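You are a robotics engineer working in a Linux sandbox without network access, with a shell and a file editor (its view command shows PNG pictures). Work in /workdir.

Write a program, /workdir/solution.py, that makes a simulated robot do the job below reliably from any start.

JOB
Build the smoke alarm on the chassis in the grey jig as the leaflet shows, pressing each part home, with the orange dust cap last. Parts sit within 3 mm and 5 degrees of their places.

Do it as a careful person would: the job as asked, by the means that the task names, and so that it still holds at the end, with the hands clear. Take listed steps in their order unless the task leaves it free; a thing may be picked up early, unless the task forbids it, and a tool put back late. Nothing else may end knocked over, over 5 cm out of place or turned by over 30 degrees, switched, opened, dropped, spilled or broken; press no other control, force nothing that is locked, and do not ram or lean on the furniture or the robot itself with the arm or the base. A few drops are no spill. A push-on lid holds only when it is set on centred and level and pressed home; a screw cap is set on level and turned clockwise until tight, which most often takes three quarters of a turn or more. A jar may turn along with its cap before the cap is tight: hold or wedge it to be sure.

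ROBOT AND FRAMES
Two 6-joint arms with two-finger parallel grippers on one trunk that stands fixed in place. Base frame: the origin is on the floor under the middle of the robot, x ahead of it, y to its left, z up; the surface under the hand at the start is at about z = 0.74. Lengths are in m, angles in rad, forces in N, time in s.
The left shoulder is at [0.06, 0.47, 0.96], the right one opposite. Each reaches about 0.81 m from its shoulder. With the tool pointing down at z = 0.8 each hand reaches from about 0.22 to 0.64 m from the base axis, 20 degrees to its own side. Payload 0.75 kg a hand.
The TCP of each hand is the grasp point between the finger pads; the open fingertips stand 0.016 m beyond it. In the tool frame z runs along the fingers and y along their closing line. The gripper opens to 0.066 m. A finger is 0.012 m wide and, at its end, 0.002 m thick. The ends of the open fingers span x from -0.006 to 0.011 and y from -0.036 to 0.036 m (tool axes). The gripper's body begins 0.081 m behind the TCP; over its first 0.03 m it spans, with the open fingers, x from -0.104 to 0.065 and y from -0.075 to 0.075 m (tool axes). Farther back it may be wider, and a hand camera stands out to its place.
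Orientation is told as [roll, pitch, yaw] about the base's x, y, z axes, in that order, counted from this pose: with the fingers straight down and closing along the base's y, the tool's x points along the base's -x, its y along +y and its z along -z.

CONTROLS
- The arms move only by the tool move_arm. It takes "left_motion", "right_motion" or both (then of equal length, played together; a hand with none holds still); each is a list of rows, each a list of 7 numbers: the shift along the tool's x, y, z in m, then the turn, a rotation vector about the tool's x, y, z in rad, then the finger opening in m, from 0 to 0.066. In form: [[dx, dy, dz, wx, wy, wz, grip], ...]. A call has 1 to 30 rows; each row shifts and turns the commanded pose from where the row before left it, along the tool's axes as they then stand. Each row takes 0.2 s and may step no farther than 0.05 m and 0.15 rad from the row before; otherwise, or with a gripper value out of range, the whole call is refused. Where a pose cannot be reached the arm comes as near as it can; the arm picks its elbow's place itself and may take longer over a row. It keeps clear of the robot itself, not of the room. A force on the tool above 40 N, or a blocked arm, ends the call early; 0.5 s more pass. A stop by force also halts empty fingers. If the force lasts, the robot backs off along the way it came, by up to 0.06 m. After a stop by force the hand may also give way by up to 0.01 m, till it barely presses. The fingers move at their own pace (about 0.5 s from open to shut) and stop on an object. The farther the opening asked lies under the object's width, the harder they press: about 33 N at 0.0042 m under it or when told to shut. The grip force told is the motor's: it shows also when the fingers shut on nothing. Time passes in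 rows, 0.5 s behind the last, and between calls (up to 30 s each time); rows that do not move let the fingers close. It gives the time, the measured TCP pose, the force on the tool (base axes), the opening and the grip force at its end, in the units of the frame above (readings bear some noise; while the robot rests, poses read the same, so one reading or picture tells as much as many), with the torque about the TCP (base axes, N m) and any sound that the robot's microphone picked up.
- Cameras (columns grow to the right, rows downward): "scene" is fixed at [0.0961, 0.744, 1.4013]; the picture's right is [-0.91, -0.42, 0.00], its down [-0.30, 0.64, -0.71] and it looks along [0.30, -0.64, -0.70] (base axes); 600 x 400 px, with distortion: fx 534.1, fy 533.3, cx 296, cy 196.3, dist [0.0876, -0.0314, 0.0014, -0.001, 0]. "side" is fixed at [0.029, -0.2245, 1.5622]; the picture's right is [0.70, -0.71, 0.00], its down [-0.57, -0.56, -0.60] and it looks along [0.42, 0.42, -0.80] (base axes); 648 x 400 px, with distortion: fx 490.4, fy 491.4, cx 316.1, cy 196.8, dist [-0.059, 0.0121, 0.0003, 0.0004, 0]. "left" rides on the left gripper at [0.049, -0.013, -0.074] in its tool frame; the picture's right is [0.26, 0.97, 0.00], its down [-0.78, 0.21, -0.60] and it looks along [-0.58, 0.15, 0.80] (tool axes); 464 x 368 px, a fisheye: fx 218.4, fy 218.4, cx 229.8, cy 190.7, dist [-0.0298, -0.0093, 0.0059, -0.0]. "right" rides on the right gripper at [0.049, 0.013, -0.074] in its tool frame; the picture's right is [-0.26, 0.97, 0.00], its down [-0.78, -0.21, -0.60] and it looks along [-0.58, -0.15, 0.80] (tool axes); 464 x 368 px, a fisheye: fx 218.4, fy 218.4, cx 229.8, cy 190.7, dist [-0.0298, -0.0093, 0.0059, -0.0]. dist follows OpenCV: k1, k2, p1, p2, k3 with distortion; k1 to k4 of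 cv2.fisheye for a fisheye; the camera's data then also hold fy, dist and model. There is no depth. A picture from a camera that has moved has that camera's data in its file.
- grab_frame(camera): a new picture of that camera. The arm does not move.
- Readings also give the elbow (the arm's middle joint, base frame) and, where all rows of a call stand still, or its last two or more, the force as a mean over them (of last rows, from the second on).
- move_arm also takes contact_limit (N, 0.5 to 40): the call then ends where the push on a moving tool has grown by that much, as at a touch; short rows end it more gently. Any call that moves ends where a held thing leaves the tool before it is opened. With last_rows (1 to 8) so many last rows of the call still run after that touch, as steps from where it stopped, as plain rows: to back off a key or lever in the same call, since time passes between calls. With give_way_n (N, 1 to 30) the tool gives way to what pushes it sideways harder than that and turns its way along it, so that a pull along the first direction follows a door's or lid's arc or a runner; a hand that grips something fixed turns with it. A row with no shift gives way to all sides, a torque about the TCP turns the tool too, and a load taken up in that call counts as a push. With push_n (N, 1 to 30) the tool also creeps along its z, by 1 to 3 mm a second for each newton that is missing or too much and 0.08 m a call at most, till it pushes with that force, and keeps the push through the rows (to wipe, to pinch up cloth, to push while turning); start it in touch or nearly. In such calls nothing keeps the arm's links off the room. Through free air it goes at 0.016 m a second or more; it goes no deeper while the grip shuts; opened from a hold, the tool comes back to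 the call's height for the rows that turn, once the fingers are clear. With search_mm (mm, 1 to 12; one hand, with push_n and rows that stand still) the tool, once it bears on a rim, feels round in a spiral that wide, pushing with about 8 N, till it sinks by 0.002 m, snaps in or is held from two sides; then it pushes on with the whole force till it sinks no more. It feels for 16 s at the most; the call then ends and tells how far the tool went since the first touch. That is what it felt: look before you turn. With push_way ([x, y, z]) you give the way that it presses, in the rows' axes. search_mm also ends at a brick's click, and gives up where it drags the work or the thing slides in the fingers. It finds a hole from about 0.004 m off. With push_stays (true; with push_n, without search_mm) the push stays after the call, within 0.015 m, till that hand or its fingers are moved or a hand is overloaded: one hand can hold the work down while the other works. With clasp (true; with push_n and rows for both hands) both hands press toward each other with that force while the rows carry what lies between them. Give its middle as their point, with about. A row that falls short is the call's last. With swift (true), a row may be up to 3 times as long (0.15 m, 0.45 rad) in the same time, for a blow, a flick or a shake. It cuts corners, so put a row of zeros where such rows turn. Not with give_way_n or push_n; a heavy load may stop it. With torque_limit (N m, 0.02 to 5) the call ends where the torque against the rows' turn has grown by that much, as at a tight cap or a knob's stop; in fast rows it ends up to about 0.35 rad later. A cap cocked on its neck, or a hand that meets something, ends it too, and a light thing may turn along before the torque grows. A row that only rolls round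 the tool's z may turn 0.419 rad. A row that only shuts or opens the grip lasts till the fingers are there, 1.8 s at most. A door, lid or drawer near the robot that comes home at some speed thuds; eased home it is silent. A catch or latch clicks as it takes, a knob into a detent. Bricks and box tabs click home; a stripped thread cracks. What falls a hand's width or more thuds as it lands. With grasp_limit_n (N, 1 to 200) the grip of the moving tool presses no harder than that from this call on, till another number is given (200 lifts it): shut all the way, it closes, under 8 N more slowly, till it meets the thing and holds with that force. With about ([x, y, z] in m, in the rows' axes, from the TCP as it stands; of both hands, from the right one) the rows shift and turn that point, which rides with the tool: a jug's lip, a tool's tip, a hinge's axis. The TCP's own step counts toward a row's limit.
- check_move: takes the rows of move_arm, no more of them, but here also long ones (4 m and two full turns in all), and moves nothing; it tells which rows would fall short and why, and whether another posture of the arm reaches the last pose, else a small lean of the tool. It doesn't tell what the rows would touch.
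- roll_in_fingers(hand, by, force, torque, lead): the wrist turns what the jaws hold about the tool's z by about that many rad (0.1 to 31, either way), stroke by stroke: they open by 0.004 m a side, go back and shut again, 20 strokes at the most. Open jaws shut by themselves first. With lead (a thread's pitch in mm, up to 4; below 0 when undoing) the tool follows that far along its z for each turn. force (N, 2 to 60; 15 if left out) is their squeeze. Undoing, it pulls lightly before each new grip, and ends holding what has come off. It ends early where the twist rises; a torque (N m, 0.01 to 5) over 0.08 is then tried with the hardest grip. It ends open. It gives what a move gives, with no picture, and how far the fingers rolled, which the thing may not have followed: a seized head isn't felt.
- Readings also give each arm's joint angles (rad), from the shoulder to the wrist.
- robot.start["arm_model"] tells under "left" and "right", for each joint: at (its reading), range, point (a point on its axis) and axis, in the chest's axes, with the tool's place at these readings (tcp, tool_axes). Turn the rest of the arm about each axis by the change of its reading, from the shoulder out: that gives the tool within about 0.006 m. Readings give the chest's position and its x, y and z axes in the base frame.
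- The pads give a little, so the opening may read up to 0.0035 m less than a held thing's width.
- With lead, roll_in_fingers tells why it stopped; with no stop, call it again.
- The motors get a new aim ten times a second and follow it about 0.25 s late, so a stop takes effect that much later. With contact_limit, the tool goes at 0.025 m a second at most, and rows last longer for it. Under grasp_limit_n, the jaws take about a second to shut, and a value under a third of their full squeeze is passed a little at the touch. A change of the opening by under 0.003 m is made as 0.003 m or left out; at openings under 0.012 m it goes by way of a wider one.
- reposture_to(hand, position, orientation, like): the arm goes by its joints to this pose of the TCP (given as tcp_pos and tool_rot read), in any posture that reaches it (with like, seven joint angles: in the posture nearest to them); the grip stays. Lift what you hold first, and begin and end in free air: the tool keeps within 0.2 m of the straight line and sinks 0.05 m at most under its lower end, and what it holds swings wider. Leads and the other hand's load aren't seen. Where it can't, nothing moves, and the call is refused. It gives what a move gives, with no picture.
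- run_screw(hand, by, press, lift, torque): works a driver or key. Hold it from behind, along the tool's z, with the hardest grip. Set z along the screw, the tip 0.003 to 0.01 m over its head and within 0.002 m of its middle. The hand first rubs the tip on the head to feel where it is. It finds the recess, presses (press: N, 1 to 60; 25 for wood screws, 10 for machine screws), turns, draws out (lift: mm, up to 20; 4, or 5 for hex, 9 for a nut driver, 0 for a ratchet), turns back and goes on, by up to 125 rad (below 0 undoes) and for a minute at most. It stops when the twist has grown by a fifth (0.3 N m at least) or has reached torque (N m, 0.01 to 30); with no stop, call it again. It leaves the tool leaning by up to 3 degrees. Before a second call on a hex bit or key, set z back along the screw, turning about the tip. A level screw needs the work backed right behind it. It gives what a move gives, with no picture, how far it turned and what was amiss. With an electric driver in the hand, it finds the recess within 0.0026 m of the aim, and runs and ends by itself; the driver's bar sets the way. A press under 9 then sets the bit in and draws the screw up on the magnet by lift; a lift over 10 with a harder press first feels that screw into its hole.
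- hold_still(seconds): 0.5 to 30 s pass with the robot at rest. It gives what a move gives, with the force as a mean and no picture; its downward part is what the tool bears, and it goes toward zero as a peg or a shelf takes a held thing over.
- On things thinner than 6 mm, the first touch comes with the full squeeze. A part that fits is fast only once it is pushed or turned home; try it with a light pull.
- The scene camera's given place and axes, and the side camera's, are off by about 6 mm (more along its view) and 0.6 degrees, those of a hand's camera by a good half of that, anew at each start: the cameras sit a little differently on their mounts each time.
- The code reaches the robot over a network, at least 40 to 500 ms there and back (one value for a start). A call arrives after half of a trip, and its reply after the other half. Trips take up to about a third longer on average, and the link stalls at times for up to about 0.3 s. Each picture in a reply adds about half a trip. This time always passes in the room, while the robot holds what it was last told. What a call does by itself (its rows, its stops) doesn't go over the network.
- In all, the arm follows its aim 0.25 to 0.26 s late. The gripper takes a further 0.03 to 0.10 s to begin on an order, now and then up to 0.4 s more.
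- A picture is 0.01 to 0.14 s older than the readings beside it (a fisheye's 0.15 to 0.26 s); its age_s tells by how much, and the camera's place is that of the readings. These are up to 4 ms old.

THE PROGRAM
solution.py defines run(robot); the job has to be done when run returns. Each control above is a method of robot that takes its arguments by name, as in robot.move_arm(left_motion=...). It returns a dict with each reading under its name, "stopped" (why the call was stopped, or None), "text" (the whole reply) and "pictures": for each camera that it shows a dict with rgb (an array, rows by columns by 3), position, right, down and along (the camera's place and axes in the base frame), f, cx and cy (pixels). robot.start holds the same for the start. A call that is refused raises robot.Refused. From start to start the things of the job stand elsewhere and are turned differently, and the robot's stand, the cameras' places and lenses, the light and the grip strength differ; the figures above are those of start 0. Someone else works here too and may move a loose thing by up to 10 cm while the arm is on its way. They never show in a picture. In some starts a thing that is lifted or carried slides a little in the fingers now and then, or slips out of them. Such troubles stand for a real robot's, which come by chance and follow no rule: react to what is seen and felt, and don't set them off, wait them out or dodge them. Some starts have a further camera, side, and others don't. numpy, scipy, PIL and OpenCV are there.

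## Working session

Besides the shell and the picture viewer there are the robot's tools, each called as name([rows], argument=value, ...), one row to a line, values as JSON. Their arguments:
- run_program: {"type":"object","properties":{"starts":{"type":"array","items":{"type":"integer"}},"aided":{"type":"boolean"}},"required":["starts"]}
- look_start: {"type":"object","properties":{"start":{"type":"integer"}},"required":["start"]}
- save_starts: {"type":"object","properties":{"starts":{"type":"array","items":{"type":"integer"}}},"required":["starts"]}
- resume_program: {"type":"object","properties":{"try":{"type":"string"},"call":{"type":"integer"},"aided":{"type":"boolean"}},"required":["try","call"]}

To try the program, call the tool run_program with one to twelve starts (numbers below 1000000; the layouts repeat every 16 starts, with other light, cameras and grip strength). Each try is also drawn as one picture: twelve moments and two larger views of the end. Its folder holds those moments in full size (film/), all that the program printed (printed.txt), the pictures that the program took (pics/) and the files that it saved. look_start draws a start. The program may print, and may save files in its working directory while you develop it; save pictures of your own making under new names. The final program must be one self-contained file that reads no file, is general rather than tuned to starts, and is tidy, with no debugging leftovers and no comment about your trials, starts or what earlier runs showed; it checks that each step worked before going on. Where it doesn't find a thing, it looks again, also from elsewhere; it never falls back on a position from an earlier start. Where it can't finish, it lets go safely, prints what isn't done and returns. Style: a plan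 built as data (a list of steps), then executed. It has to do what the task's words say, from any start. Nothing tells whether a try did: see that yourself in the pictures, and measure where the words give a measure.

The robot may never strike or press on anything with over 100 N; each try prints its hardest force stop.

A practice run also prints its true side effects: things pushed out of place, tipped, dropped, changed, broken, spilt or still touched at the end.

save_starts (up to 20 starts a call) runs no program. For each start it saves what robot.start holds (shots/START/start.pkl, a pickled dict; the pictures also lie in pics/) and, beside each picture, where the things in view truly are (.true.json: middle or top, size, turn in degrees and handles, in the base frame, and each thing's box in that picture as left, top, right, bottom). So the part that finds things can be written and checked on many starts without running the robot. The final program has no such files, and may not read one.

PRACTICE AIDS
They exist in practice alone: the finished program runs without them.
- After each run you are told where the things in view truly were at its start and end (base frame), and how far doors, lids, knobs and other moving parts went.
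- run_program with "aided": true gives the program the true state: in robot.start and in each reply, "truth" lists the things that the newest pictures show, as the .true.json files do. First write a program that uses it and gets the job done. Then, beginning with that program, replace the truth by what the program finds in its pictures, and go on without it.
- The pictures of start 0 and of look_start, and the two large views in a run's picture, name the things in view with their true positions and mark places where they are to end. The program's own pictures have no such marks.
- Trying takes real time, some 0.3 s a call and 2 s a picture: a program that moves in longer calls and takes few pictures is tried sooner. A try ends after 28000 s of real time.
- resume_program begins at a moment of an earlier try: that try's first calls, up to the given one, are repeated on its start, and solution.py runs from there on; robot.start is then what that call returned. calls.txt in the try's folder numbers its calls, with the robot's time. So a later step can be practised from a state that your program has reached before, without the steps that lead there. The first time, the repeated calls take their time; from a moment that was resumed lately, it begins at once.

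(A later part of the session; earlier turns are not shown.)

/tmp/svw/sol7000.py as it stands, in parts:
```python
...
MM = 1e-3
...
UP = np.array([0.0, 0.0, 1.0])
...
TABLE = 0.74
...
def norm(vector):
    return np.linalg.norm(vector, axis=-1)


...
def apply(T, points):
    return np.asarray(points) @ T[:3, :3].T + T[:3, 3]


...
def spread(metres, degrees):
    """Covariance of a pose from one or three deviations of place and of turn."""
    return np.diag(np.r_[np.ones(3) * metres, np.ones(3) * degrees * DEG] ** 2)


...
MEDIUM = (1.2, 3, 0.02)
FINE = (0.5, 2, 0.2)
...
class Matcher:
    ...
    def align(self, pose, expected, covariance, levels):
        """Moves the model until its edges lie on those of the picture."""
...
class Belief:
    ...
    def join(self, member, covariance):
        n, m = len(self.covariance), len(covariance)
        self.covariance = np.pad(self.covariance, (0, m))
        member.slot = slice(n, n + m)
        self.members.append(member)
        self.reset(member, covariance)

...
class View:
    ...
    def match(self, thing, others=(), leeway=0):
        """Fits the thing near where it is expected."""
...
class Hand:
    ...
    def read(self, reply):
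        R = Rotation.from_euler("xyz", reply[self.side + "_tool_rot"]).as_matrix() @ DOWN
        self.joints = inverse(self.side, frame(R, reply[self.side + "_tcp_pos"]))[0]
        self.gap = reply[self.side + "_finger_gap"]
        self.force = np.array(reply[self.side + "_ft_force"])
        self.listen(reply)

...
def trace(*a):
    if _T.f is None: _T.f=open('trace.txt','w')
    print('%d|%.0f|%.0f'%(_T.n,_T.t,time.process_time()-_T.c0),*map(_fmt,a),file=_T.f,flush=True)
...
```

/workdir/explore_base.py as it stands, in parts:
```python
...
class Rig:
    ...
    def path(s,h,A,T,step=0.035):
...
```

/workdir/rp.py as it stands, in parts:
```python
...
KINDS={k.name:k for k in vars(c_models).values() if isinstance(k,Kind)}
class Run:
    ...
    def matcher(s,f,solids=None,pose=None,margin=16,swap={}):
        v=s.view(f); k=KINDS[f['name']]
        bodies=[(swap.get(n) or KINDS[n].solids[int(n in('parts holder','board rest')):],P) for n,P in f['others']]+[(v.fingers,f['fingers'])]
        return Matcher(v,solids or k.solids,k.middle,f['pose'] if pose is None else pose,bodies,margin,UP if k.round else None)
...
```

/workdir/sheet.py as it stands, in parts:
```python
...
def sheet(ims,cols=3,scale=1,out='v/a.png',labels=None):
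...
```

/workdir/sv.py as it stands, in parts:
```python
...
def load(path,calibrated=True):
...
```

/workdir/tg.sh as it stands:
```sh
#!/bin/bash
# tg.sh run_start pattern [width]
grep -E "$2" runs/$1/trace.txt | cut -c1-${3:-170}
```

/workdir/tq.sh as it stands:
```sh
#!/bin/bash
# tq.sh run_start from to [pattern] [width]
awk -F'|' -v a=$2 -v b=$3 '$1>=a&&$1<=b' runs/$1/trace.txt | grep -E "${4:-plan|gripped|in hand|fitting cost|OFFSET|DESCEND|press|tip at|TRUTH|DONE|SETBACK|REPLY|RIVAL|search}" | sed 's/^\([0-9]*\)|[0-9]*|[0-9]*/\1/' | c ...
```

```bash
cd /workdir && ./tq.sh 022_start21 407 490 'plan|gripped|in hand|fitting cost|OFFSET|DESCEND|press|tip at|TRUTH|truth|DONE|REPLY|RIVAL|search|SLID|DEPTH|turned' 130
```

```text
407 in hand [6.4 -0.86 -12.03] [-0.6 -0 0.8] 8.6
407   truth test plunger [415 192 53] 26 17 est-truth [-24.5 78.6 8.6] z axis [0.07 -0.14 -0.99]
407 fitting cost inf lean 142.92
407 fitting cost inf lean 142.92
407 fitting cost inf lean 142.92
407 fitting cost inf lean 142.92
407 fitting cost inf lean 142.92
407 fitting cost inf lean 142.92
407 fitting cost inf lean 142.92
407 fitting cost inf lean 142.92
407 fitting cost inf lean 142.92
407 REPLY heard: thud, thud
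409 TRUTH cover [477 280 24] 29 0 est-truth [-3.9 92.9 0.5] z axis [-0.01 -0 1]
409 plan cover left cost 0.1 0.07 via False
412 gripped 44.8 hand in part [-0.76 0.39 35.63] [0.85 0.03 0.88] lean 0.68
414 in hand [-0.98 0.18 -2.25] [-0.01 0.01 -1] 44.5
414   truth cover [474 281 53] 29 0 est-truth [-4.2 94.1 -1.3] z axis [-0 0 1]
414 fitting cost 0.03 lean 0.68
415 OFFSET [1.21 -0.69 56.77] 0.28 False
415   truth cover [471 90 100] -90 0 est-truth [-5 91.4 -1.4] z axis [-0 0 1]
415 SLID? 0.65 0.7
416 OFFSET [-0.03 1.25 43.03] 0.26 False
416   truth cover [470 92 87] -90 0 est-truth [-5.2 91.2 -2.1] z axis [-0 -0 1]
416 SLID? 0.39 0.7
416 DESCEND [0 0 0]
417 OFFSET [0.53 0.94 38.7] 0.23 False
417   truth cover [470 91 83] -90 0 est-truth [-4.7 91.9 -2.5] z axis [-0 -0 1]
418 OFFSET [0.15 -0.15 34.06] 0.28 False
418   truth cover [470 90 78] -90 0 est-truth [-5 91.9 -2.1] z axis [-0 0 1]
419 OFFSET [-0.93 0.63 26.47] 0.48 False
419   truth cover [469 91 70] -90 0 est-truth [-5 91.6 -1.7] z axis [0 -0 1]
420 OFFSET [-0.28 0.29 18.93] 0.25 False
420   truth cover [469 91 63] -90 0 est-truth [-4.5 91.3 -2.2] z axis [-0 0 1]
421 OFFSET [-1.43 1.09 13.8] 0.45 False
421   truth cover [468 92 58] -90 0 est-truth [-4.5 91 -2.4] z axis [0 -0 1]
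422 OFFSET [0.25 -0.61 12.93] 0.22 False
422   truth cover [469 90 57] -90 0 est-truth [-4 91.5 -2.2] z axis [-0 0 1]
423 OFFSET [0.49 -1.01 10.96] 0.36 False
423   truth cover [470 90 55] -90 0 est-truth [-4.8 91.1 -2.2] z axis [-0.01 0 1]
424 OFFSET [0 0.36 9.73] 0.29 False
424   truth cover [469 91 53] -90 0 est-truth [-4.3 91.3 -1.4] z axis [-0.01 -0 1]
425 OFFSET [-0.66 0.65 7.26] 0.29 False
425   truth cover [469 91 51] -90 0 est-truth [-4.9 91.6 -1.9] z axis [-0 -0 1]
426 OFFSET [-0.83 0.73 6.73] 0.32 False
426   truth cover [469 91 50] -90 1 est-truth [-5 91.6 -1.4] z axis [-0 -0 1]
427 OFFSET [-0.41 -1.41 5.45] 0.5 False
427   truth cover [469 90 49] -90 2 est-truth [-5.7 90.7 -1.7] z axis [-0.01 0 1]
428 OFFSET [-1.59 1.46 4.68] 0.43 False
428   truth cover [468 92 49] -90 3 est-truth [-5.7 92.3 -2.5] z axis [-0 -0.01 1]
429 OFFSET [-1.19 1.08 4.47] 0.37 False
429   truth cover [468 92 48] -90 3 est-truth [-5.4 92 -1.7] z axis [-0 -0.01 1]
430 OFFSET [3.1 -1.11 3.94] 1.06 False
430   truth cover [472 90 48] -90 4 est-truth [-5.5 92 -2.2] z axis [-0.02 0 1]
431 OFFSET [-1.13 1.07 3.67] 0.42 False
431   truth cover [468 92 47] -90 5 est-truth [-5.4 91.9 -1.5] z axis [-0 -0.01 1]
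432 OFFSET [-0.27 0.27 3.36] 0.39 False
432   truth cover [469 92 47] -90 5 est-truth [-5.6 91.2 -1.8] z axis [-0.01 -0 1]
433 OFFSET [-0.23 0.12 3.09] 0.39 False
433   truth cover [469 92 47] -90 5 est-truth [-5.5 91.1 -2.1] z axis [-0.01 -0 1]
434 OFFSET [1.12 -1.01 1.65] 0.6 False
434   truth cover [470 91 45] -90 6 est-truth [-5.3 92 -1.5] z axis [-0.01 0 1]
435 OFFSET [0.71 -0.68 -0.07] 0.58 False
435   truth cover [469 91 44] -90 8 est-truth [-4.7 93.4 -2.2] z axis [-0.01 0 1]
436 OFFSET [0.53 -0.86 -1.09] 0.54 False
436   truth cover [469 91 43] -90 6 est-truth [-4.9 93.2 -2.3] z axis [-0.01 0 1]
437 OFFSET [1.66 -2.27 -1.81] 0.91 False
437   truth cover [470 90 42] -89 6 est-truth [-4.9 92.9 -2] z axis [-0.02 0.01 1]
438 OFFSET [1.61 -2.33 -2.12] 0.93 False
438   truth cover [470 89 42] -89 6 est-truth [-4.9 93.9 -2.3] z axis [-0.02 0.01 1]
439 OFFSET [0.21 -0.84 -2.08] 0.67 False
439   truth cover [469 91 42] -90 6 est-truth [-5.2 94.1 -2.3] z axis [-0.01 -0 1]
440 OFFSET [-0.11 -4.64 -1.05] 0.97 False
440   truth cover [469 91 42] -90 6 est-truth [-4.6 90.6 -1.2] z axis [-0.02 0.01 1]
440 press 8 [5.4 -5.1 11.2]
441 OFFSET [-0.78 -3.06 -2.62] 0.82 False
441   truth cover [468 91 40] -89 4 est-truth [-3.2 92.1 -0.8] z axis [-0.01 0.01 1]
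441 SLID? 1.38 0.71
441 DEPTH [-0.78 -3.06 -2.62] False
443 TRUTH cover [467 85 37] -89 0 est-truth [-4.2 100 -0.9] z axis [0 0 1]
443 plan cover left cost 0 0 via False
446 gripped 46.3 hand in part [-0.05 -1.14 35.35] [1.14 -0.04 1.14] lean 0.94
448 in hand [-0.85 0.21 -3.3] [-0 -0.02 -1] 44.8
448   truth cover [466 85 66] -89 0 est-truth [-4.7 99.2 -2.7] z axis [0.01 0 1]
448 fitting cost 0 lean 0.85
449 OFFSET [-3.57 2.48 53.45] 1.11 False
449   truth cover [466 92 97] -90 1 est-truth [-4.4 99.2 -1.7] z axis [0.01 -0.01 1]
449 SLID? 0.41 0.71
450 OFFSET [1.96 -1.2 44.09] 0.49 False
450   truth cover [471 89 88] -90 1 est-truth [-4.4 98.9 -2.1] z axis [-0.01 0.01 1]
450 SLID? 0.78 0.7
450 DESCEND [0 0 0]
451 OFFSET [1.94 -0.9 41.59] 0.54 False
451   truth cover [471 89 86] -90 1 est-truth [-4.4 99.3 -2.6] z axis [-0.01 0.01 1]
452 OFFSET [0.99 -0.69 37.29] 0.32 False
452   truth cover [470 90 80] -90 1 est-truth [-4.3 98.4 -0.9] z axis [-0.01 0 1]
453 OFFSET [0.4 -1.3 34.22] 0.65 False
453   truth cover [469 91 73] -91 0 est-truth [-3.8 96.8 3] z axis [-0 0 1]
454 OFFSET [-0.41 -1.73 31.1] 0.6 False
454   truth cover [468 92 67] -90 0 est-truth [-3.6 95.4 5.9] z axis [-0 0.01 1]
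455 OFFSET [-1.51 -3.67 24.92] 0.34 False
455   truth cover [469 94 59] -90 1 est-truth [-5.7 91.5 7.7] z axis [-0 0.01 1]
456 OFFSET [0.91 -1.15 24.16] 0.68 False
456   truth cover [469 96 56] -90 1 est-truth [-3.5 91.9 9.9] z axis [-0.01 -0 1]
457 OFFSET [1.52 -1.1 24.36] 0.77 False
457   truth cover [470 97 56] -90 2 est-truth [-3.9 90.9 10.1] z axis [-0.01 0 1]
458 OFFSET [1.34 -0.73 19.19] 0.72 False
458   truth cover [469 98 50] -90 2 est-truth [-3.1 90.3 10.9] z axis [-0.01 0 1]
459 OFFSET [0.64 -1.06 16.25] 0.64 False
459   truth cover [469 98 47] -90 2 est-truth [-2.8 91 10.9] z axis [-0.01 0 1]
460 OFFSET [-0.86 -2.8 12.35] 0.48 False
460   truth cover [467 99 43] -90 4 est-truth [-3.2 90.3 11] z axis [-0.01 0 1]
461 OFFSET [-1.67 2.49 9.41] 0.87 False
461   truth cover [467 102 43] -90 7 est-truth [-3.8 93.2 8.1] z axis [-0 -0.01 1]
462 OFFSET [-0.75 -3.64 11.19] 0.52 False
462   truth cover [467 102 43] -90 7 est-truth [-3.1 88.5 9.8] z axis [-0.01 0 1]
463 OFFSET [-0.22 -3.8 10.64] 0.68 False
463   truth cover [468 102 43] -90 6 est-truth [-3.6 88.2 9.3] z axis [-0.01 0 1]
464 OFFSET [-0.24 -3.16 10.41] 0.81 False
464   truth cover [468 104 42] -90 6 est-truth [-3.7 87.8 10] z axis [-0.01 -0 1]
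465 OFFSET [-0.5 3.3 6.48] 1.7 False
465   truth cover [468 106 41] -90 5 est-truth [-3.9 94.7 7.1] z axis [-0.01 -0.03 1]
466 OFFSET [1.57 -0.95 10.25] 1.56 False
466   truth cover [469 106 41] -90 5 est-truth [-3.1 90.8 10.8] z axis [-0.02 -0.01 1]
467 OFFSET [1.41 -1.54 11.3] 1.49 False
467   truth cover [469 106 41] -90 4 est-truth [-3.3 90.2 11.9] z axis [-0.02 -0.01 1]
468 OFFSET [0.01 2.85 8.55] 1.61 False
468   truth cover [468 108 41] -90 5 est-truth [-4.4 94.3 9.1] z axis [-0.01 -0.02 1]
469 OFFSET [1.19 -1.55 11.81] 1.22 False
469   truth cover [469 106 40] -90 4 est-truth [-4.4 92.3 13.4] z axis [-0.02 -0.01 1]
470 OFFSET [0.57 -1.99 12.92] 1.13 False
470   truth cover [468 107 40] -90 4 est-truth [-4 90.8 14.5] z axis [-0.02 -0.01 1]
471 OFFSET [0.29 0.89 10.15] 1.18 False
471   truth cover [468 107 40] -90 4 est-truth [-4.1 93.5 11.7] z axis [-0.01 -0.01 1]
472 OFFSET [-0.01 3.4 7.79] 1.39 False
472   truth cover [468 107 40] -90 4 est-truth [-4.3 95.9 9.3] z axis [-0.01 -0.02 1]
473 OFFSET [0.46 -2.73 11.45] 1.03 False
473   truth cover [468 107 40] -90 4 est-truth [-4 90.2 13] z axis [-0.02 -0 1]
474 OFFSET [0.28 0.37 8.97] 1.06 False
474   truth cover [468 107 40] -89 4 est-truth [-4.1 93.1 10.5] z axis [-0.01 -0.01 1]
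475 OFFSET [0.15 2.94 6.8] 1.29 False
475   truth cover [468 107 40] -89 4 est-truth [-4.2 95.5 8.3] z axis [-0.01 -0.02 1]
476 OFFSET [0.81 -2.96 10.94] 0.74 False
476   truth cover [468 107 40] -89 3 est-truth [-3.6 90.1 12.4] z axis [-0.01 0 1]
477 OFFSET [0.24 0.27 8.41] 0.65 False
477   truth cover [468 107 40] -89 3 est-truth [-4 93.1 9.9] z axis [-0.01 -0.01 1]
478 OFFSET [0.27 -3.84 11.74] 0.67 False
478   truth cover [468 107 40] -89 4 est-truth [-4.1 89.2 13.2] z axis [-0.01 0 1]
479 OFFSET [-0.15 0.14 8.03] 1.05 False
479   truth cover [468 107 40] -89 4 est-truth [-4.5 92.8 9.5] z axis [-0.01 -0.01 1]
480 OFFSET [0.05 -3.14 11.02] 1.05 False
480   truth cover [468 107 40] -89 4 est-truth [-4.4 89.7 12.5] z axis [-0.02 -0.01 1]
481 OFFSET [-0.25 -0.02 8.41] 1.12 False
481   truth cover [468 107 40] -89 4 est-truth [-4.6 92.6 9.8] z axis [-0.01 -0.01 1]
481 press 8 [1 -2.2 10.4]
482 OFFSET [-0.16 3.43 6.28] 1.5 False
482   truth cover [468 108 40] -89 4 est-truth [-4.4 95.9 7.7] z axis [-0.01 -0.02 1]
482 SLID? 2.36 0.69
482 DEPTH [-0.16 3.43 6.28] False
483 SETBACK the cover has turned in the fingers 
484 SLID? 5.95 0.69
485 in hand [-1.86 0.47 -6.02] [-0.24 -0.01 -0.97] 44.8
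485   truth cover [518 254 46] -67 14 est-truth [-4.9 110.2 -1.4] z axis [0.22 -0.09 0.97]
487 TRUTH cover [512 250 39] -64 18 est-truth [-13.9 111.5 -0.8] z axis [0.3 0.08 0.95]
487 plan cover left cost 0.28 0.15 via False
490 gripped 44.6 hand in part [0.15 -0.12 35.84] [0.55 0.22 0.52] lean 11.38
```

```bash
cd /workdir && cat sheet.py; cat > fv.py <<'E'
"fv.py run name n n n : fit overlays"
import sys,cv2,numpy as np
from sheet import sheet
I=[];L=[]
for n in sys.argv[3:]:
    im=cv2.imread(f'runs/{sys.argv[1]}/fits/{int(n):03d}_{sys.argv[2]}.jpg')
    if im is None: continue
    s=min(520/im.shape[1],300/im.shape[0]); im=cv2.resize(im,None,fx=s,fy=s,interpolation=cv2.INTER_CUBIC)
    c=np.zeros((300,520,3),np.uint8); c[:im.shape[0],:im.shape[1]]=im[:300,:520]; I.append(c); L.append(n)
sheet(I,3,1,labels=L)
E
python fv.py 022_start21 plunger 336 337 338 339 344 345 347 348 349
```

```text
import cv2,numpy as np,sys
def sheet(ims,cols=3,scale=1,out='v/a.png',labels=None):
    ims=[cv2.imread(i) if isinstance(i,str) else i for i in ims]
    ims=[cv2.resize(i,None,fx=scale,fy=scale,interpolation=cv2.INTER_CUBIC) if scale!=1 else i.copy() for i in ims]
    H=max(i.shape[0] for i in ims);W=max(i.shape[1] for i in ims)
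    rows=(len(ims)+cols-1)//cols
    o=np.zeros((rows*H,cols*W,3),np.uint8)
    for k,i in enumerate(ims):
        if labels: cv2.putText(i,str(labels[k]),(3,14),0,0.5,(0,255,255),1)
        o[k//cols*H:k//cols*H+i.shape[0],k%cols*W:k%cols*W+i.shape[1]]=i
    cv2.imwrite(out,o)
if __name__=='__main__':
    sheet(sys.argv[3:],int(sys.argv[1]),float(sys.argv[2]),labels=[a.split('/')[-1][:-4] for a in sys.argv[3:]])
```

View /workdir/v/a.png

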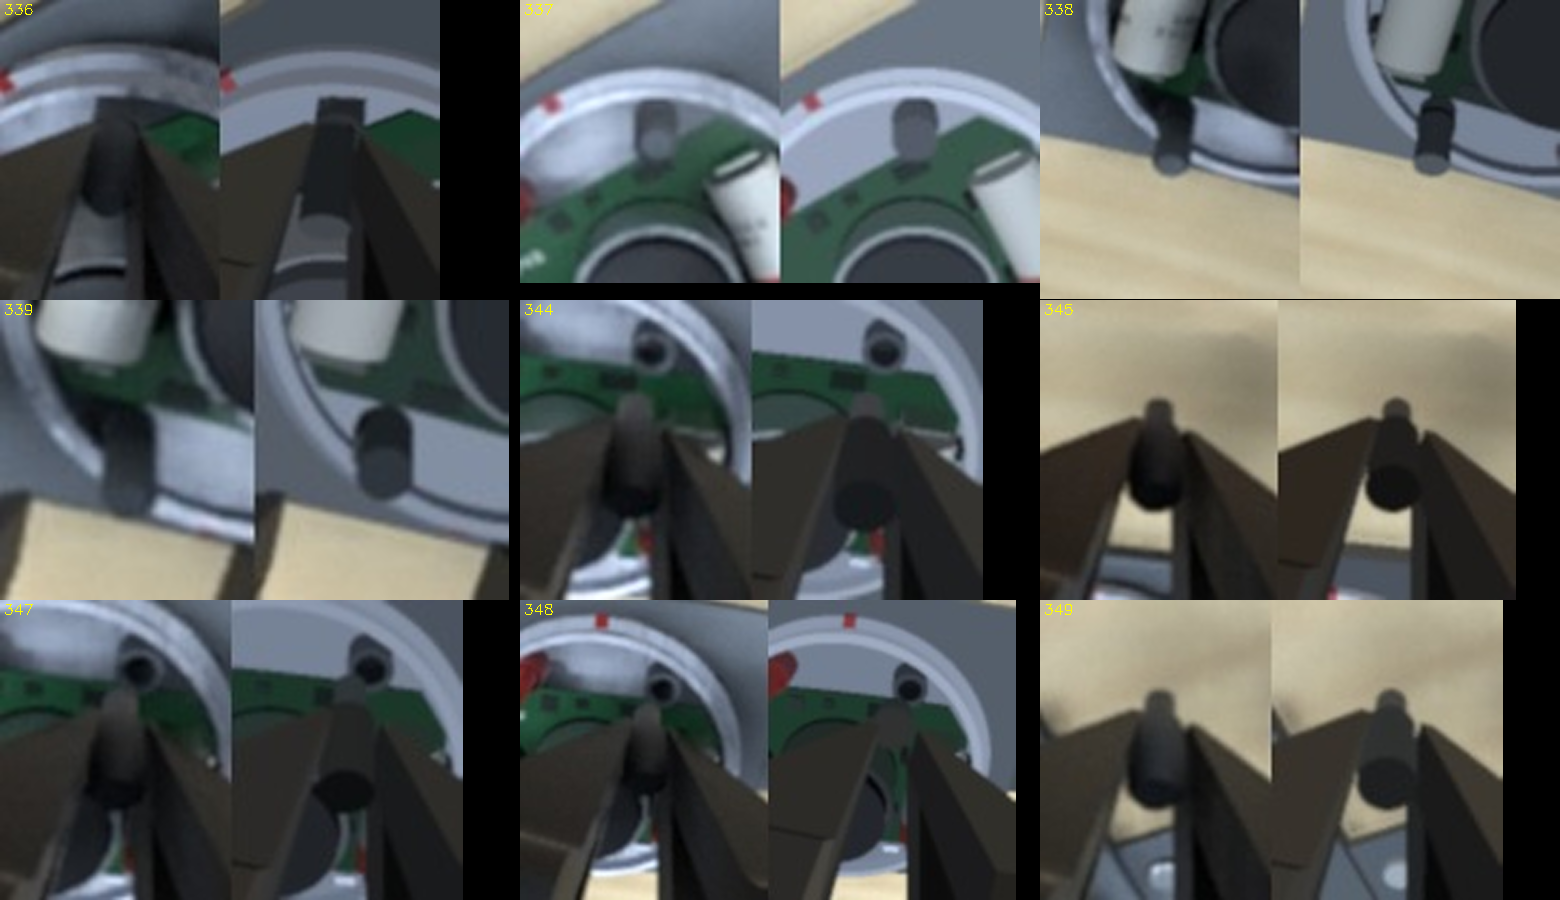

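```bash
cd /workdir && ./tq.sh 022_start24 58 128 'plan|gripped|in hand|fitting cost|DESCEND|press|tip at|TRUTH|truth|DONE|SETBACK|REPLY|RIVAL|search|SLID|DEPTH|recog|rest' 140 | uniq | awk '!(/truth yellow/ && $1>93 && $1<106)' | head -90
```

```text
58 tip at [1.06 0.05 -1.43] lean 10.58
58 REPLY heard: snap
58 press 13 [0 0.2 15.7]
58 tip at [0.67 -0.88 -2.2] True
58 DONE circuit board True
58 TRUTH circuit board [520 -59 27] -89 0 est-truth [0.2 -0.4 0.7] z axis [0.01 -0 1]
59   recognise yellow sensor [[0.54 0.4] [0.54 0.4] [0.54 0.4] [0.68 0.59] [0.27 0.14]]
59   recognise blue emitter [[0.01 0] [0 0] [0 0] [0.01 0] [0.02 0]]
59   recognise horn [[0.38 0.35] [0.38 0.35] [0.37 0.32] [0.39 0.31] [0.27 0.19]]
60 rest yellow sensor [5.52] -4.7 [-6.17 0.06 0]
60 TRUTH yellow sensor [299 -206 4] 99 90 est-truth [27.6 70.5 1.9] z axis [0.99 -0.1 0]
60 plan yellow sensor right cost 81.17 69.57 via [281 -291 748]
63 gripped 14.7 hand in part [0.21 -0.41 10.19] [0.32 0.91 0.21] lean 45.64
63 SETBACK the fingers missed the yellow sensor 
64   recognise yellow sensor [[0.09 0.02] [0.09 0.02] [0.12 0.02] [0.12 0.02] [0.24 0.06]]
65   recognise yellow sensor [[0.1 0.02] [0.1 0.02] [0.12 0.02] [0.09 0.02] [0.02 0]]
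68 search yellow sensor 0.91 [303 -201 748]
69   recognise yellow sensor [[0.88 0.78] [0.88 0.78] [0.64 0.29] [0.8 0.55] [0.82 0.52] [0.5 0.26]]
70 rest yellow sensor [0.92] -1.19 [2.64 1.28 0]
70 TRUTH yellow sensor [299 -206 4] 99 90 est-truth [-0.8 -2.7 0.1] z axis [0.99 0.16 -0]
70 plan yellow sensor right cost 24 0.02 via [269 -147 744.1]
73 gripped 10.9 hand in part [-1.17 1.4 10.86] [-0.67 -1.28 -0.3] lean 0.08
75 in hand [-0.8 -0.11 -1.92] [-1 -0 0.04] 10.9
75   truth yellow sensor [298 -205 34] 98 90 est-truth [-0.1 -1.1 -0.3] z axis [0.99 0.14 -0.04]
76 SLID? 0.3 0.85
77   recognise yellow sensor [[0.94 0.86] [0.94 0.85] [0.94 0.85] [0.78 0.45] [0.82 0.49] [0.84 0.22]]
78 rest yellow sensor [0.39] -0.8 [-1.29 2.02 0]
78 TRUTH yellow sensor [268 -147 4] 158 90 est-truth [-0.1 -1.2 0.1] z axis [0.37 0.93 0]
78 plan yellow sensor right cost 16.9 2.56 via [425 -51 748]
81 gripped 10.9 hand in part [7.51 -1.24 10.12] [-7.04 2.63 -0.44] lean 37.71
83 in hand [2.69 -0.41 1.17] [-0.79 0.02 -0.61] 10.9
83   truth yellow sensor [269 -148 35] 161 88 est-truth [-0.7 -1.7 0.5] z axis [0.35 0.94 0.01]
84 SLID? 0.88 0.92
85   recognise yellow sensor [[0.85 0.74] [0.85 0.74] [0.83 0.67] [0.65 0.39] [0.37 0.21]]
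86 rest yellow sensor [0.34] -1.31 [-0.1 0.98 0]
86 TRUTH yellow sensor [424 -54 8] 66 0 est-truth [-0.1 0.5 -0] z axis [-0 -0 1]
86 plan yellow sensor right cost 1.75 0.38 via False
89 gripped 10.7 hand in part [1.9 0.28 7.14] [0.38 1.91 0.45] lean 14.93
91 in hand [-1.54 -0.17 -4.15] [-0.24 -0 -0.97] 10.7
91   truth yellow sensor [423 -56 39] 66 0 est-truth [1.5 -0.5 -0.7] z axis [-0.01 0.01 1]
91 fitting cost 1.69 lean 13.72
92   truth yellow sensor [510 -60 58] 90 2 est-truth [2.4 0 -1.4] z axis [0.01 0.01 1]
92 SLID? 0.53 0.96
93   truth yellow sensor [512 -61 47] 90 1 est-truth [2.8 0.5 -1.4] z axis [-0 -0 1]
93 SLID? 1.18 0.95
93 DESCEND [0 0 0]
106   truth yellow sensor [511 -60 34] 91 3 est-truth [2.2 1 -1.8] z axis [0.02 -0.03 1]
107   truth yellow sensor [511 -59 34] 91 3 est-truth [2.2 -0 -1.8] z axis [0.02 -0.03 1]
108   truth yellow sensor [511 -59 34] 91 3 est-truth [2.2 -1 -1.8] z axis [0.02 -0.03 1]
109   truth yellow sensor [511 -59 34] 91 3 est-truth [2.1 -1 -1.7] z axis [0.02 -0.03 1]
109 press 12 [3.1 1.7 15.9]
109 press 22 [7.7 4.3 24.7]
110   truth yellow sensor [512 -60 34] 88 6 est-truth [1.6 -0.7 -1.9] z axis [0.05 -0.07 1]
110 SLID? 1.2 0.71
110 DEPTH [1.03 0.07 1.26] False
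111   recognise yellow sensor [[0.89 0.74] [0.9 0.75] [0.67 0.41] [0.69 0.4] [0.48 0.35]]
112 TRUTH yellow sensor [521 -59 30] 100 90 est-truth [-0.3 -0.8 -0.1] z axis [0.98 0.16 -0.08]
112 plan yellow sensor right cost 26.22 0.95 via [269 69 744.1]
115 gripped 10.9 hand in part [0.14 0.77 10] [0.06 0.15 1.57] lean 18.47
117 in hand [-1.25 0.04 -0.91] [-0.93 0.01 0.37] 10.9
117   truth yellow sensor [521 -60 58] 99 90 est-truth [1 0.1 -0.5] z axis [0.99 0.15 -0.06]
118 SLID? 0.27 0.98
119   recognise yellow sensor [[0.94 0.87] [0.94 0.86] [0.94 0.86] [0.83 0.52] [0.83 0.51] [0.18 0.05]]
120 rest yellow sensor [0.59] 0.94 [1.53 -1.79 0]
120 TRUTH yellow sensor [269 67 4] 157 90 est-truth [-1.5 -0.4 0.1] z axis [0.39 0.92 -0]
120 plan yellow sensor left cost 17.14 2.92 via [269 -147 748]
123 gripped 10.7 hand in part [-0.07 -1.98 8.79] [0.53 1.09 -1.18] lean 38.12
125 SETBACK the yellow sensor has turned in the fingers 
126 SLID? 5.83 0.27
127 REPLY left hand out of reach, approached as far as the arm can: row 1 (row 1: the arm would meet the robot's body; short by 0.006 m and 
127 fitting cost inf lean 51.87
127 SETBACK the yellow sensor cannot go in as it is held 
127 REPLY left hand out of reach, approached as far as the arm can: row 2 (row 2: the arm would meet the robot's body; short by 0.005 m and 
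127 fitting cost inf lean 51.87
127 SETBACK the yellow sensor cannot go in as it is held 
127 REPLY left hand out of reach, approached as far as the arm can: row 1 (row 1: the arm would meet the robot's body; short by 0.014 m and 
127 REPLY left hand out of reach, approached as far as the arm can: row 1 (row 1: the arm would meet the robot's body; short by 0.013 m and 
127 fitting cost inf lean 51.87
127 SETBACK the yellow sensor cannot go in as it is held 
127 REPLY left hand out of reach, approached as far as the arm can: row 2 (row 2: the arm would meet the robot's body; short by 0.008 m and 
127 fitting cost inf lean 51.87
127 SETBACK the yellow sensor cannot go in as it is held 
127 REPLY left hand out of reach, approached as far as the arm can: row 2 (row 2: the arm would meet the robot's body; short by 0.01 m and 0
127 fitting cost inf lean 51.87
127 SETBACK the yellow sensor cannot go in as it is held 
127 REPLY left hand out of reach, approached as far as the arm can: row 1 (row 1: the arm would meet the robot's body; short by 0.004 m and 
127 fitting cost inf lean 51.87
127 SETBACK the yellow sensor cannot go in as it is held 
127 REPLY left hand out of reach, approached as far as the arm can: row 1 (row 1: the arm would meet the robot's body; short by 0.006 m and 
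127 fitting cost inf lean 51.87
```

```bash
cd /workdir && ./tq.sh 022_start24 193 216 'plan|TRUTH|SETBACK|RIVAL|search|recog|rest|fit.*horn' 140;  ./tg.sh 022_start24 'stock|fixture' 100
```

```text
193 TRUTH cell [519 -29 31] -91 78 est-truth [1.3 -0.6 0.5] z axis [1 -0.01 -0.01]
194   recognise horn [[0.07 0.02] [0.07 0.02] [0.05 0.01] [0 0] [0.1 0.02]]
195   recognise horn [[0.06 0.01] [0.07 0.01] [0.07 0.02] [0 0] [0.09 0.02]]
198 search horn 0.93 [263 -59 748]
199   recognise horn [[0.33 0.3] [0.34 0.3] [0.32 0.28] [0.27 0.16] [0.18 0.14]]
200   fit 200 horn  px 10.42 e 0.73 c 0.86 d [-1.7 0.2 -0.1] [-1.8 -4.1 1]
200 rest horn [0.02] 0.05 [0.27 0.71 0]
200 TRUTH horn [261 -62 8] 75 91 est-truth [-0.5 0.1 0] z axis [0.94 -0.35 0]
200 plan horn right cost 14.55 1.68 via [413 -291 747]
201   fit 201 horn  px 3.14 e 0.47 c 0.73 d [-0.3 -1.1 -0.4] [-0.1 0 1.4]
201 SETBACK the horn is not where it was 
202   recognise horn [[0.34 0.3] [0.34 0.31] [0.32 0.28] [0.28 0.17] [0.17 0.14]]
202   fit 202 horn  px 2.85 e 0.47 c 0.71 d [0.6 -0.3 -0] [-0 -0 0.7]
203   fit 203 horn  px 11.59 e 0.84 c 0.33 d [1.1 3.7 15.9] [2.8 3 4.9]
204   recognise horn [[0.45 0.14] [0.4 0.13] [0.16 0.14] [0.34 0.08] [0.25 0.17]]
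204   fit 204 horn  px 10.7 e 0.81 c 0.25 d [-0.1 4.8 27] [14.6 23.5 5.4]
207 search horn 0.94 [263 -59 748]
208   recognise horn [[0.22 0.19] [0.22 0.19] [0.21 0.12] [0.24 0.14] [0.27 0.14]]
208 search horn 0.88 [281 125 748]
209   recognise horn [[0.56 0.28] [0.31 0.2] [0.37 0.24]]
210   fit 210 horn  px 8.34 e 0.62 c 0.88 d [3.4 4.8 -2.6] [6.6 3.3 1.8]
210 rest horn [9.64] -5.02 [-0.74 13.85 0]
210 TRUTH horn [261 -62 8] 75 91 est-truth [17.2 183.2 -1.1] z axis [-0 0 1]
210 plan horn right cost 1.65 1.16 via False
211   fit 211 horn  px 3.96 e 0.47 c 0.74 d [-1.1 0.2 -2.5] [-0.1 0.1 0.2]
211 SETBACK the horn is not where it was 
212   recognise horn [[0.57 0.3] [0.38 0.25] [0.38 0.25] [0.31 0.2]]
212   fit 212 horn  px 3.41 e 0.71 c 0.81 d [-1.1 -1.4 -1.9] [-0.3 0.1 0.1]
213   fit 213 horn  px 10.59 e 0.68 c 0.88 d [-0.7 5.4 -2] [26.8 9.3 2.4]
213 rest horn [13.38] -3.14 [-20.61 -6.47 0]
213 TRUTH horn [261 -62 8] 75 91 est-truth [14.8 183.9 -1] z axis [-0.01 -0 1]
213 plan horn right cost 1.41 0.92 via False
214   fit 214 horn  px 3.87 e 0.52 c 0.75 d [1.4 -0.9 -2.5] [-0.2 0 0.4]
214 SETBACK the horn is not where it was 
215   recognise horn [[0.56 0.28] [0.24 0.15] [0 0] [0.28 0.19]]
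215   fit 215 horn  px 3.4 e 0.71 c 0.79 d [1.3 -1.8 -1.9] [-0.3 -0 0.1]
216   fit 216 horn  px 11.03 e 0.67 c 0.87 d [0.9 5.8 -3.5] [27.1 5.1 3]
216 rest horn [12.17] -3.5 [-21.09 -3.02 0]
216 TRUTH horn [261 -62 8] 75 91 est-truth [15.1 184.2 -1] z axis [-0.01 -0 1]
216 plan horn right cost 1.5 1.01 via False
25|119|20 fixture parts holder 0.59 [457 -199] -96
25|119|23 fixture board rest 0.59 [325 73] 91
25|119|31 stock cover 0.54 [574.28 124.41 764.58]
25|119|38 stock circuit board 0.67 [309.85 -42.72 747.34]
25|119|43 stock dust cap 0.73 [397.33 98.86 750.41]
25|119|46 stock smoke chamber 0.62 [412.8 25.08 752.85]
25|119|49 stock insect screen 0.58 [634.31 -161.76 749.5]
25|119|51 stock cell 0.64 [382.71 -312.37 748]
25|119|53 stock test plunger 0.74 [398.84 -99.13 744.5]
25|119|54 stock light pipe 0.5 [425.19 -228.51 761.5]
25|119|57 stock yellow sensor 0.69 [329.21 -126.33 748]
25|119|61 stock blue emitter 0.67 [385.63 -32.47 744.1]
25|119|62 stock horn 0.47 [328.62 -136.87 748]
```

```bash
cd /workdir; grep -l search_mm *.py; cat rp.py
```

```text
"offline replay of logged fits"
import sys,pickle,glob,json,types,os
sys.path.insert(0,'/workdir/src')
import builtins; builtins.trace=builtins.trace_fit=lambda *a,**k:None
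from j_fitter import *
import c_models
np.set_printoptions(precision=2,suppress=True,sign=' ',linewidth=170)
KINDS={k.name:k for k in vars(c_models).values() if isinstance(k,Kind)}
class Run:
    def __init__(s,name):
        s.name=name; s.fits=pickle.load(open(f'runs/{name}/fits.pkl','rb'))
        s.F=[f for f in sorted(glob.glob(f'runs/{name}/pics/*.png'),key=lambda f:int(f.split('/')[-1].split('_')[0])) if not f.split('/')[-1].startswith('000') and ('left' in f or 'right' in f)]
    def view(s,f):
        p=s.F[f['n']-1]; j=json.load(open(p[:-4]+'.json')); j['rgb']=cv2.imread(p)[:,:,::-1].copy(); v=View(j); v.stated=f['camera']; v.fingers=finger_solids(f['gap']); return v
    def matcher(s,f,solids=None,pose=None,margin=16,swap={}):
        v=s.view(f); k=KINDS[f['name']]
        bodies=[(swap.get(n) or KINDS[n].solids[int(n in('parts holder','board rest')):],P) for n,P in f['others']]+[(v.fingers,f['fingers'])]
        return Matcher(v,solids or k.solids,k.middle,f['pose'] if pose is None else pose,bodies,margin,UP if k.round else None)
def overlay(m,pose,z=3):
    P=100*m.paint(m.drawn(pose),2,0.2)**(1/GAMMA)
    return cv2.resize(np.clip(np.hstack([m.real,P])[:,:,::-1]*1.3,0,255).astype(np.uint8),None,fx=z,fy=z,interpolation=cv2.INTER_CUBIC)
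class FakeHand:
    def __init__(s,cam,fp): s.c=cam; s.fingers=types.SimpleNamespace(pose=fp); s.held=None
    def camera(s,j=None,e=None): return s.c
def raw_view(R,n):
    "a view by picture number, with the camera corrected as in the nearest fit of that hand"
    p=R.F[n-1]; side='left' if 'left' in p else 'right'
    def stated(p):
        j=json.load(open(p[:-4]+'.json')); j['rgb']=cv2.imread(p)[:,:,::-1].copy(); return View(j)
    f=min((f for f in R.fits if f['side']==side),key=lambda f:abs(f['n']-n)); v=stated(p)
    cam=v.stated@inv(stated(R.F[f['n']-1]).stated)@f['camera']
    v.hand=FakeHand(cam,f['fingers']); v.joints=None; v.fingers=finger_solids(OPEN); return v
def thing(kind,pose=None):
    t=Thing(Belief(),kind); t.pose=pose
    if kind in(HOLDER,REST): t.solids=t.solids[1:]
    return t
def stack(ims,cols=2):
    rows=[]
    for k in range(0,len(ims),cols):
        r=ims[k:k+cols]; h=max(i.shape[0] for i in r); rows.append(np.hstack([np.pad(i,((0,h-i.shape[0]+4),(0,8),(0,0))) for i in r]))
    w=max(i.shape[1] for i in rows)
    cv2.imwrite('v/a.png',np.vstack([np.pad(i,((0,0),(0,w-i.shape[1]),(0,0))) for i in rows]))
```

```bash
cd /workdir && cat > t44.py <<'E'
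"in-hand error during each descent, along sight / across / closing"
import sys,glob,re,pickle,numpy as np
np.set_printoptions(precision=1,suppress=True,linewidth=160)
for d in sorted(glob.glob('runs/0[12]*')):
    if d[5:8]<sys.argv[1]: continue
    try: F=pickle.load(open(d+'/fits.pkl','rb'))
    except Exception: continue
    cam={f['n']:f for f in F}
    L=open(d+'/trace.txt').read().split('\n'); first=None
    for i,l in enumerate(L):
        def parse(l):
            m=re.match(r'(\d+)\|.*truth (.*?) \[(.*?)\] (\S+) (\S+) est-truth \[(.*?)\]',l)
            return m and (int(m[1]),m[2],np.array(m[6].split(),float))
        def comp(n,e):
            f=cam[n]; H=f['camera']@f['fingers']; s=H[:3,3]-f['camera'][:3,3]; y=H[:3,1]; s=s-y*(s@y); s/=np.linalg.norm(s); return np.array([e@s,e@np.cross(y,s),e@y])
        if 'gripped' in l: first=None
        if 'in hand' in l and first is None and parse(L[i+1]): n,nm,e=parse(L[i+1]); first=comp(n,e)
        if 'DESCEND' in l:
            E=[]
            for k in L[i:]:
                if 'press' in k or 'mv ' in k or len(E)>4: break
                p=parse(k)
                if p and p[0] in cam: E.append(comp(p[0],p[2])); nm=p[1]
            if E and np.abs(E).max()<15: print(d[5:],l.split('|')[0],nm.split()[-1],'first',first,'desc',np.mean(E,0))
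E
python t44.py 013 | sort -k3,3 -s
```

```text
021_start17 42 board first [ 1.5 -1.2 -1.4] desc [-0.1 -0.5 -0.1]
021_start19 34 board first [-1.3  1.3  0.1] desc [-0.  -0.6 -0.4]
021_start27 34 board first [ 0.1 -0.6 -0.6] desc [-0.4  0.   0. ]
022_start21 34 board first [ 3.   0.2 -2.8] desc [-0.5 -0.4 -0.2]
022_start24 34 board first [ 0.1 -1.7 -1.1] desc [-1.   0.1  0.1]
021_start20 410 cap first [ 2.6  1.4 -0.5] desc [2.2 1.5 2.3]
021_start20 427 cap first [ 2.6  1.4 -0.5] desc [-0.4 -0.5  2.9]
021_start29 141 cap first [-0.6  1.  -1.5] desc [ 2.9  1.  -0.6]
022_start20 137 cap first [ 1.9 -0.8 -1.4] desc [ 2.  -0.6  0. ]
022_start24 907 cap first [1.5 0.  5.2] desc [1.7 0.9 4.6]
022_start24 937 cap first [ 1.7 -0.2  5.7] desc [0.9 1.2 3.4]
022_start24 962 cap first [ 1.5 -0.4  7.4] desc [1.3 1.9 4.3]
022_start24 987 cap first [ 1.5 -0.1  7.3] desc [0.1 1.9 5. ]
022_start24 1015 cap first [ 0.7 -0.1  7.9] desc [-0.9  2.6  5. ]
022_start24 1040 cap first [0.8 0.7 7.7] desc [-0.1  2.6  4.7]
022_start24 1066 cap first [ 0.5 -0.1  8. ] desc [-0.   2.5  5. ]
022_start24 1097 cap first [0.5 1.5 8.2] desc [-0.3  3.   5.7]
022_start24 1125 cap first [-1.   2.   9.3] desc [-0.1  4.2  5.7]
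022_start24 1154 cap first [-1.8  2.9  9.2] desc [-1.   3.9  5.5]
022_start29 82 cap first [1.1 0.1 0.2] desc [ 0.7 -0.5  0.3]
021_start17 90 cell first [ 0.7 -0.4  0.7] desc [ 0.1 -0.2  0.1]
022_start21 163 cell first [-1.  -0.9  0.6] desc [-2.  -0.4 -0. ]
022_start24 179 cell first [-0.9  0.9 -1.7] desc [-0.1 -0.9 -1.1]
021_start17 148 chamber first [-0.7  0.8 -0.9] desc [ 0.1 -0.1 -0.8]
021_start19 104 chamber first [ 0.1 -0.7 -0.5] desc [ 0.7 -1.  -0. ]
022_start21 221 chamber first [-0.   1.1 -0.3] desc [ 0.7 -0.  -0.2]
022_start24 291 chamber first [-1.9  0.6 -0. ] desc [-0.2 -0.1 -0.4]
022_start20 104 cover first [1.  0.8 0.5] desc [-0.8  0.4  0.2]
022_start24 644 cover first [ 1.5 -0.7 -4.5] desc [ 0.5  1.6 -5.4]
022_start24 656 cover first [ 1.5 -0.7 -4.5] desc [ 1.5  2.2 -4. ]
022_start24 673 cover first [ 1.5 -0.7 -4.5] desc [ 1.6  3.  -1.6]
022_start24 688 cover first [ 1.5 -0.7 -4.5] desc [ 1.9  1.5 -1.2]
022_start24 702 cover first [ 1.5 -0.7 -4.5] desc [ 0.4  3.7 -1.9]
022_start24 717 cover first [ 1.5 -0.7 -4.5] desc [-0.3 -1.6 -2.6]
022_start24 734 cover first [ 1.5 -0.7 -4.5] desc [-8.2  7.2  4.1]
022_start24 744 cover first [ 1.5 -0.7 -4.5] desc [ 0.5 -2.9 -3.7]
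022_start24 761 cover first [ 1.5 -0.7 -4.5] desc [-8.6  8.6 -0.1]
022_start24 771 cover first [ 1.5 -0.7 -4.5] desc [ 0.6 -4.7 -2.3]
022_start24 790 cover first [ 1.5 -0.7 -4.5] desc [-10.9  10.7   1.3]
022_start24 800 cover first [ 1.5 -0.7 -4.5] desc [-0.5 -7.4 -0.1]
022_start24 819 cover first [ 1.5 -0.7 -4.5] desc [-8.4  7.6  1.3]
022_start24 832 cover first [ 1.5 -0.7 -4.5] desc [ 0.2 -4.5 -0.7]
022_start24 859 cover first [ 1.5 -0.7 -4.5] desc [-1.4 -6.4 -0.2]
022_start24 884 cover first [ 1.5 -0.7 -4.5] desc [-3.7 -5.3 -0.1]
022_start29 34 cover first [ 1.4 -0.9 -0.3] desc [ 0.8 -1.  -0.7]
022_start29 41 cover first [ 1.4 -0.9 -0.3] desc [ 0.8 -1.  -1. ]
021_start27 86 emitter first [-0.1  0.9 -0.3] desc [ 1.  -0.6 -0.2]
022_start21 123 emitter first [0.2 0.  2.2] desc [ 0.5 -0.2 -0.2]
022_start24 152 emitter first [-0.6  2.1  0.7] desc [ 1.  -0.4  0.7]
021_start17 116 horn first [ 1.8 -0.2 -0.2] desc [0.9 0.1 0. ]
021_start19 79 horn first [ 2.1 -1.8 -0.8] desc [1.5 0.  0.9]
022_start21 190 horn first [4.1 1.3 0. ] desc [4.3 0.4 0.2]
021_start20 34 pipe first [-1.   0.4  1.3] desc [-1.2 -0.5  0.2]
021_start20 60 pipe first [-1.4  0.3 -0.2] desc [-0.9 -0.7  0.1]
021_start31 61 pipe first [-1.9 -0.2 -0.2] desc [-2.6 -0.4 -0.1]
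021_start31 78 pipe first [-1.9 -0.2 -0.2] desc [-2.1 -0.6 -0.7]
021_start31 102 pipe first [-1.9 -0.2 -0.2] desc [-2.8 -0.8 -0.6]
021_start31 119 pipe first [-1.9 -0.2 -0.2] desc [-2.8 -0.7 -0.9]
021_start31 135 pipe first [-1.9 -0.2 -0.2] desc [-4.8 -1.  -0.8]
021_start31 154 pipe first [-1.9 -0.2 -0.2] desc [-2.3 -0.6  0.1]
021_start31 181 pipe first [-0.  -0.6 -0.7] desc [ 0.2 -0.7 -0. ]
021_start31 203 pipe first [-0.9  2.7 -0.7] desc [ 2.1 -2.  -2.5]
021_start31 235 pipe first [ 1.4 -3.4 -3.1] desc [ 0.7 -0.7 -2.4]
022_start20 34 pipe first [-1.5  1.8  1.6] desc [-1.7 -0.7  0.6]
022_start21 278 pipe first [-1.9 -1.5  0.5] desc [-1.4 -0.2 -0.8]
022_start24 375 pipe first [ 0.1  0.9 -0.8] desc [ 5.2  7.7 -0. ]
021_start20 86 plunger first [ 0.7 -0.8  2. ] desc [-0.2 -0.4  0.2]
021_start20 109 plunger first [ 0.6 -0.4  2.4] desc [-0.6 -0.7  0.2]
021_start20 136 plunger first [ 0.6 -0.9 -0.2] desc [ 2.3 -1.5 -0.1]
021_start20 167 plunger first [-3.  -0.1  0.3] desc [-3.2 -0.5  0.6]
021_start20 186 plunger first [-3.  -0.1  0.3] desc [-1.2 -1.4  0.4]
021_start20 209 plunger first [ 2.1 -0.5  0.9] desc [ 0.6 -1.  -0.2]
021_start20 236 plunger first [1.  0.3 0.4] desc [ 0.2 -0.6 -0.5]
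021_start31 34 plunger first [ 0.6 -0.1  1.1] desc [1.3 0.2 0.2]
022_start20 62 plunger first [ 1.2 -0.2  1.1] desc [-0.2 -0.2 -0.3]
022_start21 313 plunger first [ 2.2 -1.3 -0.1] desc [3.5 0.4 0.4]
022_start21 358 plunger first [ 0.5 -0.4  0.2] desc [ 0.2  0.1 -0. ]
022_start24 408 plunger first [ 0.1  0.1 -1. ] desc [ 0.5 -1.6 -0.5]
022_start24 443 plunger first [-9.8 -0.6  3.7] desc [ -6.  -13.5   1.8]
022_start24 459 plunger first [-9.8 -0.6  3.7] desc [  1.2 -12.6   0. ]
022_start24 470 plunger first [-9.8 -0.6  3.7] desc [  0.5 -13.5  14. ]
022_start24 485 plunger first [-9.8 -0.6  3.7] desc [  2.9 -14.2   9.8]
022_start24 517 plunger first [ 12.1 -14.2 -10.5] desc [ 13.2 -14.3  -9.6]
021_start17 179 screen first [ 0.1 -0.3 -0.4] desc [ 0.5 -0.3 -0.2]
022_start21 247 screen first [ 0.5 -0.  -1.2] desc [ 0.2 -0.2 -0.9]
022_start24 318 screen first [ 0.4 -0.1 -1. ] desc [-1.1 -0.9 -0.5]
021_start27 122 sensor first [1.  0.3 0.3] desc [ 1.4 -0.4  0.8]
022_start21 78 sensor first [ 0.2  1.7 -0.5] desc [ 0.9 -0.3  0.3]
022_start24 93 sensor first [ 1.6 -0.7  0.2] desc [ 2.6 -0.6  0.1]
```

```bash
cd /workdir && cat > t45.py <<'E'
"size-based depth bias of held parts"
from rp import *
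import re,collections
out=collections.defaultdict(list)
for d in sorted(glob.glob('runs/0[12]*')):
    if d[5:8]<'016' or not os.path.exists(d+'/fits.pkl'): continue
    R=Run(d[5:]); L=open(d+'/trace.txt').read().split('\n'); off=None
    for i,l in enumerate(L[:-1]):
        m=re.match(r'(\d+)\|.*truth (.*?) \[(.*?)\] (\S+) (\S+) est-truth \[(.*?)\]',L[i+1])
        if 'in hand' in l and m:
            n=int(m[1]); t=np.array(m[3].split(),float)*MM+TABLE*UP; e=np.array(m[6].split(),float)
            if norm(e)>6 or t[2]>TABLE+0.07: continue
            f=[f for f in R.fits if f['n']==n and f['held'] and f['name']!='fingers']
            if not f or f[-1]['edges']<0.8: continue
            f=f[-1]; k=KINDS[f['name']]; mt=R.matcher(f); c=apply(f['pose'],k.middle); s=c/norm(c)
            cov=spread(2*MM,2); cov[:3,:3]+=np.outer(s,s)*0.02**2
            g=mt.align(f['pose'],f['pose'],cov,[MEDIUM,FINE,FINE])
            err=apply(f['camera']@g.pose,k.middle)-t
            H=f['camera']; out[k.name].append((d[5:].replace('_start','/'),round(float(err@(H[:3,:3]@s))/MM,1),round(float(e@(H[:3,:3]@s)),1)))
for k,v in out.items():
    a=np.array([x[1] for x in v]); print(k,len(a),'median %.1f sd %.1f'%(np.median(a),a.std()),' '.join('%s:%s'%(x[0],x[1]) for x in v[:22]))
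E
time python t45.py
```

```text
circuit board 6 median 0.6 sd 0.8 016/17:2.1 016/19:0.6 021/17:1.6 021/17:0.7 021/19:0.4 021/27:-0.4
horn 5 median 3.1 sd 1.2 016/17:0.8 016/19:3.9 021/17:1.4 021/19:3.1 021/19:3.2
smoke chamber 6 median 0.0 sd 1.7 016/17:-0.2 016/19:2.6 021/17:-1.0 021/19:2.3 022/21:-2.1 022/24:0.3
insect screen 5 median -0.1 sd 1.2 016/17:-0.8 016/17:-1.1 016/19:1.7 022/21:-0.1 022/24:1.7
cell 15 median -1.0 sd 1.0 016/19:-1.0 016/19:-0.4 016/19:0.2 016/19:0.9 016/19:-0.2 021/17:-0.3 021/19:-2.4 021/19:-1.4 021/19:-2.4 021/19:-1.8 021/19:-2.1 021/19:-0.4 021/19:-1.7 021/19:-0.9 021/19:-2.2
light pipe 28 median -3.0 sd 5.8 016/20:-2.8 016/31:-0.5 021/20:-2.4 021/20:3.0 021/31:-4.6 021/31:-4.8 021/31:-9.6 021/31:-4.3 021/31:-4.3 021/31:-8.4 021/31:-3.3 021/31:-1.9 021/31:-4.6 021/31:-22.4 021/31:-0.8 021/31:-5.9 021/31:0.3 022/20:2.4 022/21:-4.4 022/21:-4.2 022/21:-3.1 022/21:-9.8
test plunger 22 median 3.7 sd 5.7 016/20:0.4 016/20:2.9 016/31:-1.9 021/20:6.7 021/20:-2.3 021/20:6.7 021/20:7.2 021/20:3.6 021/20:20.6 021/20:-0.5 021/20:4.1 021/20:-13.2 021/20:5.6 021/20:3.7 021/31:-0.2 022/21:5.0 022/21:5.3 022/21:4.2 022/21:1.6 022/24:3.1 022/24:3.5 022/24:4.2
dust cap 10 median 3.6 sd 2.8 021/20:-0.4 021/20:-1.5 021/29:-0.3 022/20:2.7 022/24:6.1 022/24:7.0 022/24:5.2 022/29:4.1 022/29:3.2 022/29:5.5
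blue emitter 10 median 0.2 sd 2.3 021/27:0.4 021/27:0.9 021/27:2.4 021/27:-1.8 022/21:-2.2 022/21:1.3 022/21:-0.5 022/24:3.0 022/24:-0.0 022/24:-5.4
yellow sensor 8 median 1.1 sd 2.0 021/27:1.0 022/21:0.1 022/21:1.2 022/21:-0.7 022/24:5.0 022/24:-0.6 022/24:2.3 022/24:4.5
real	0m14.836s
user	0m12.433s
sys	0m0.406s
```

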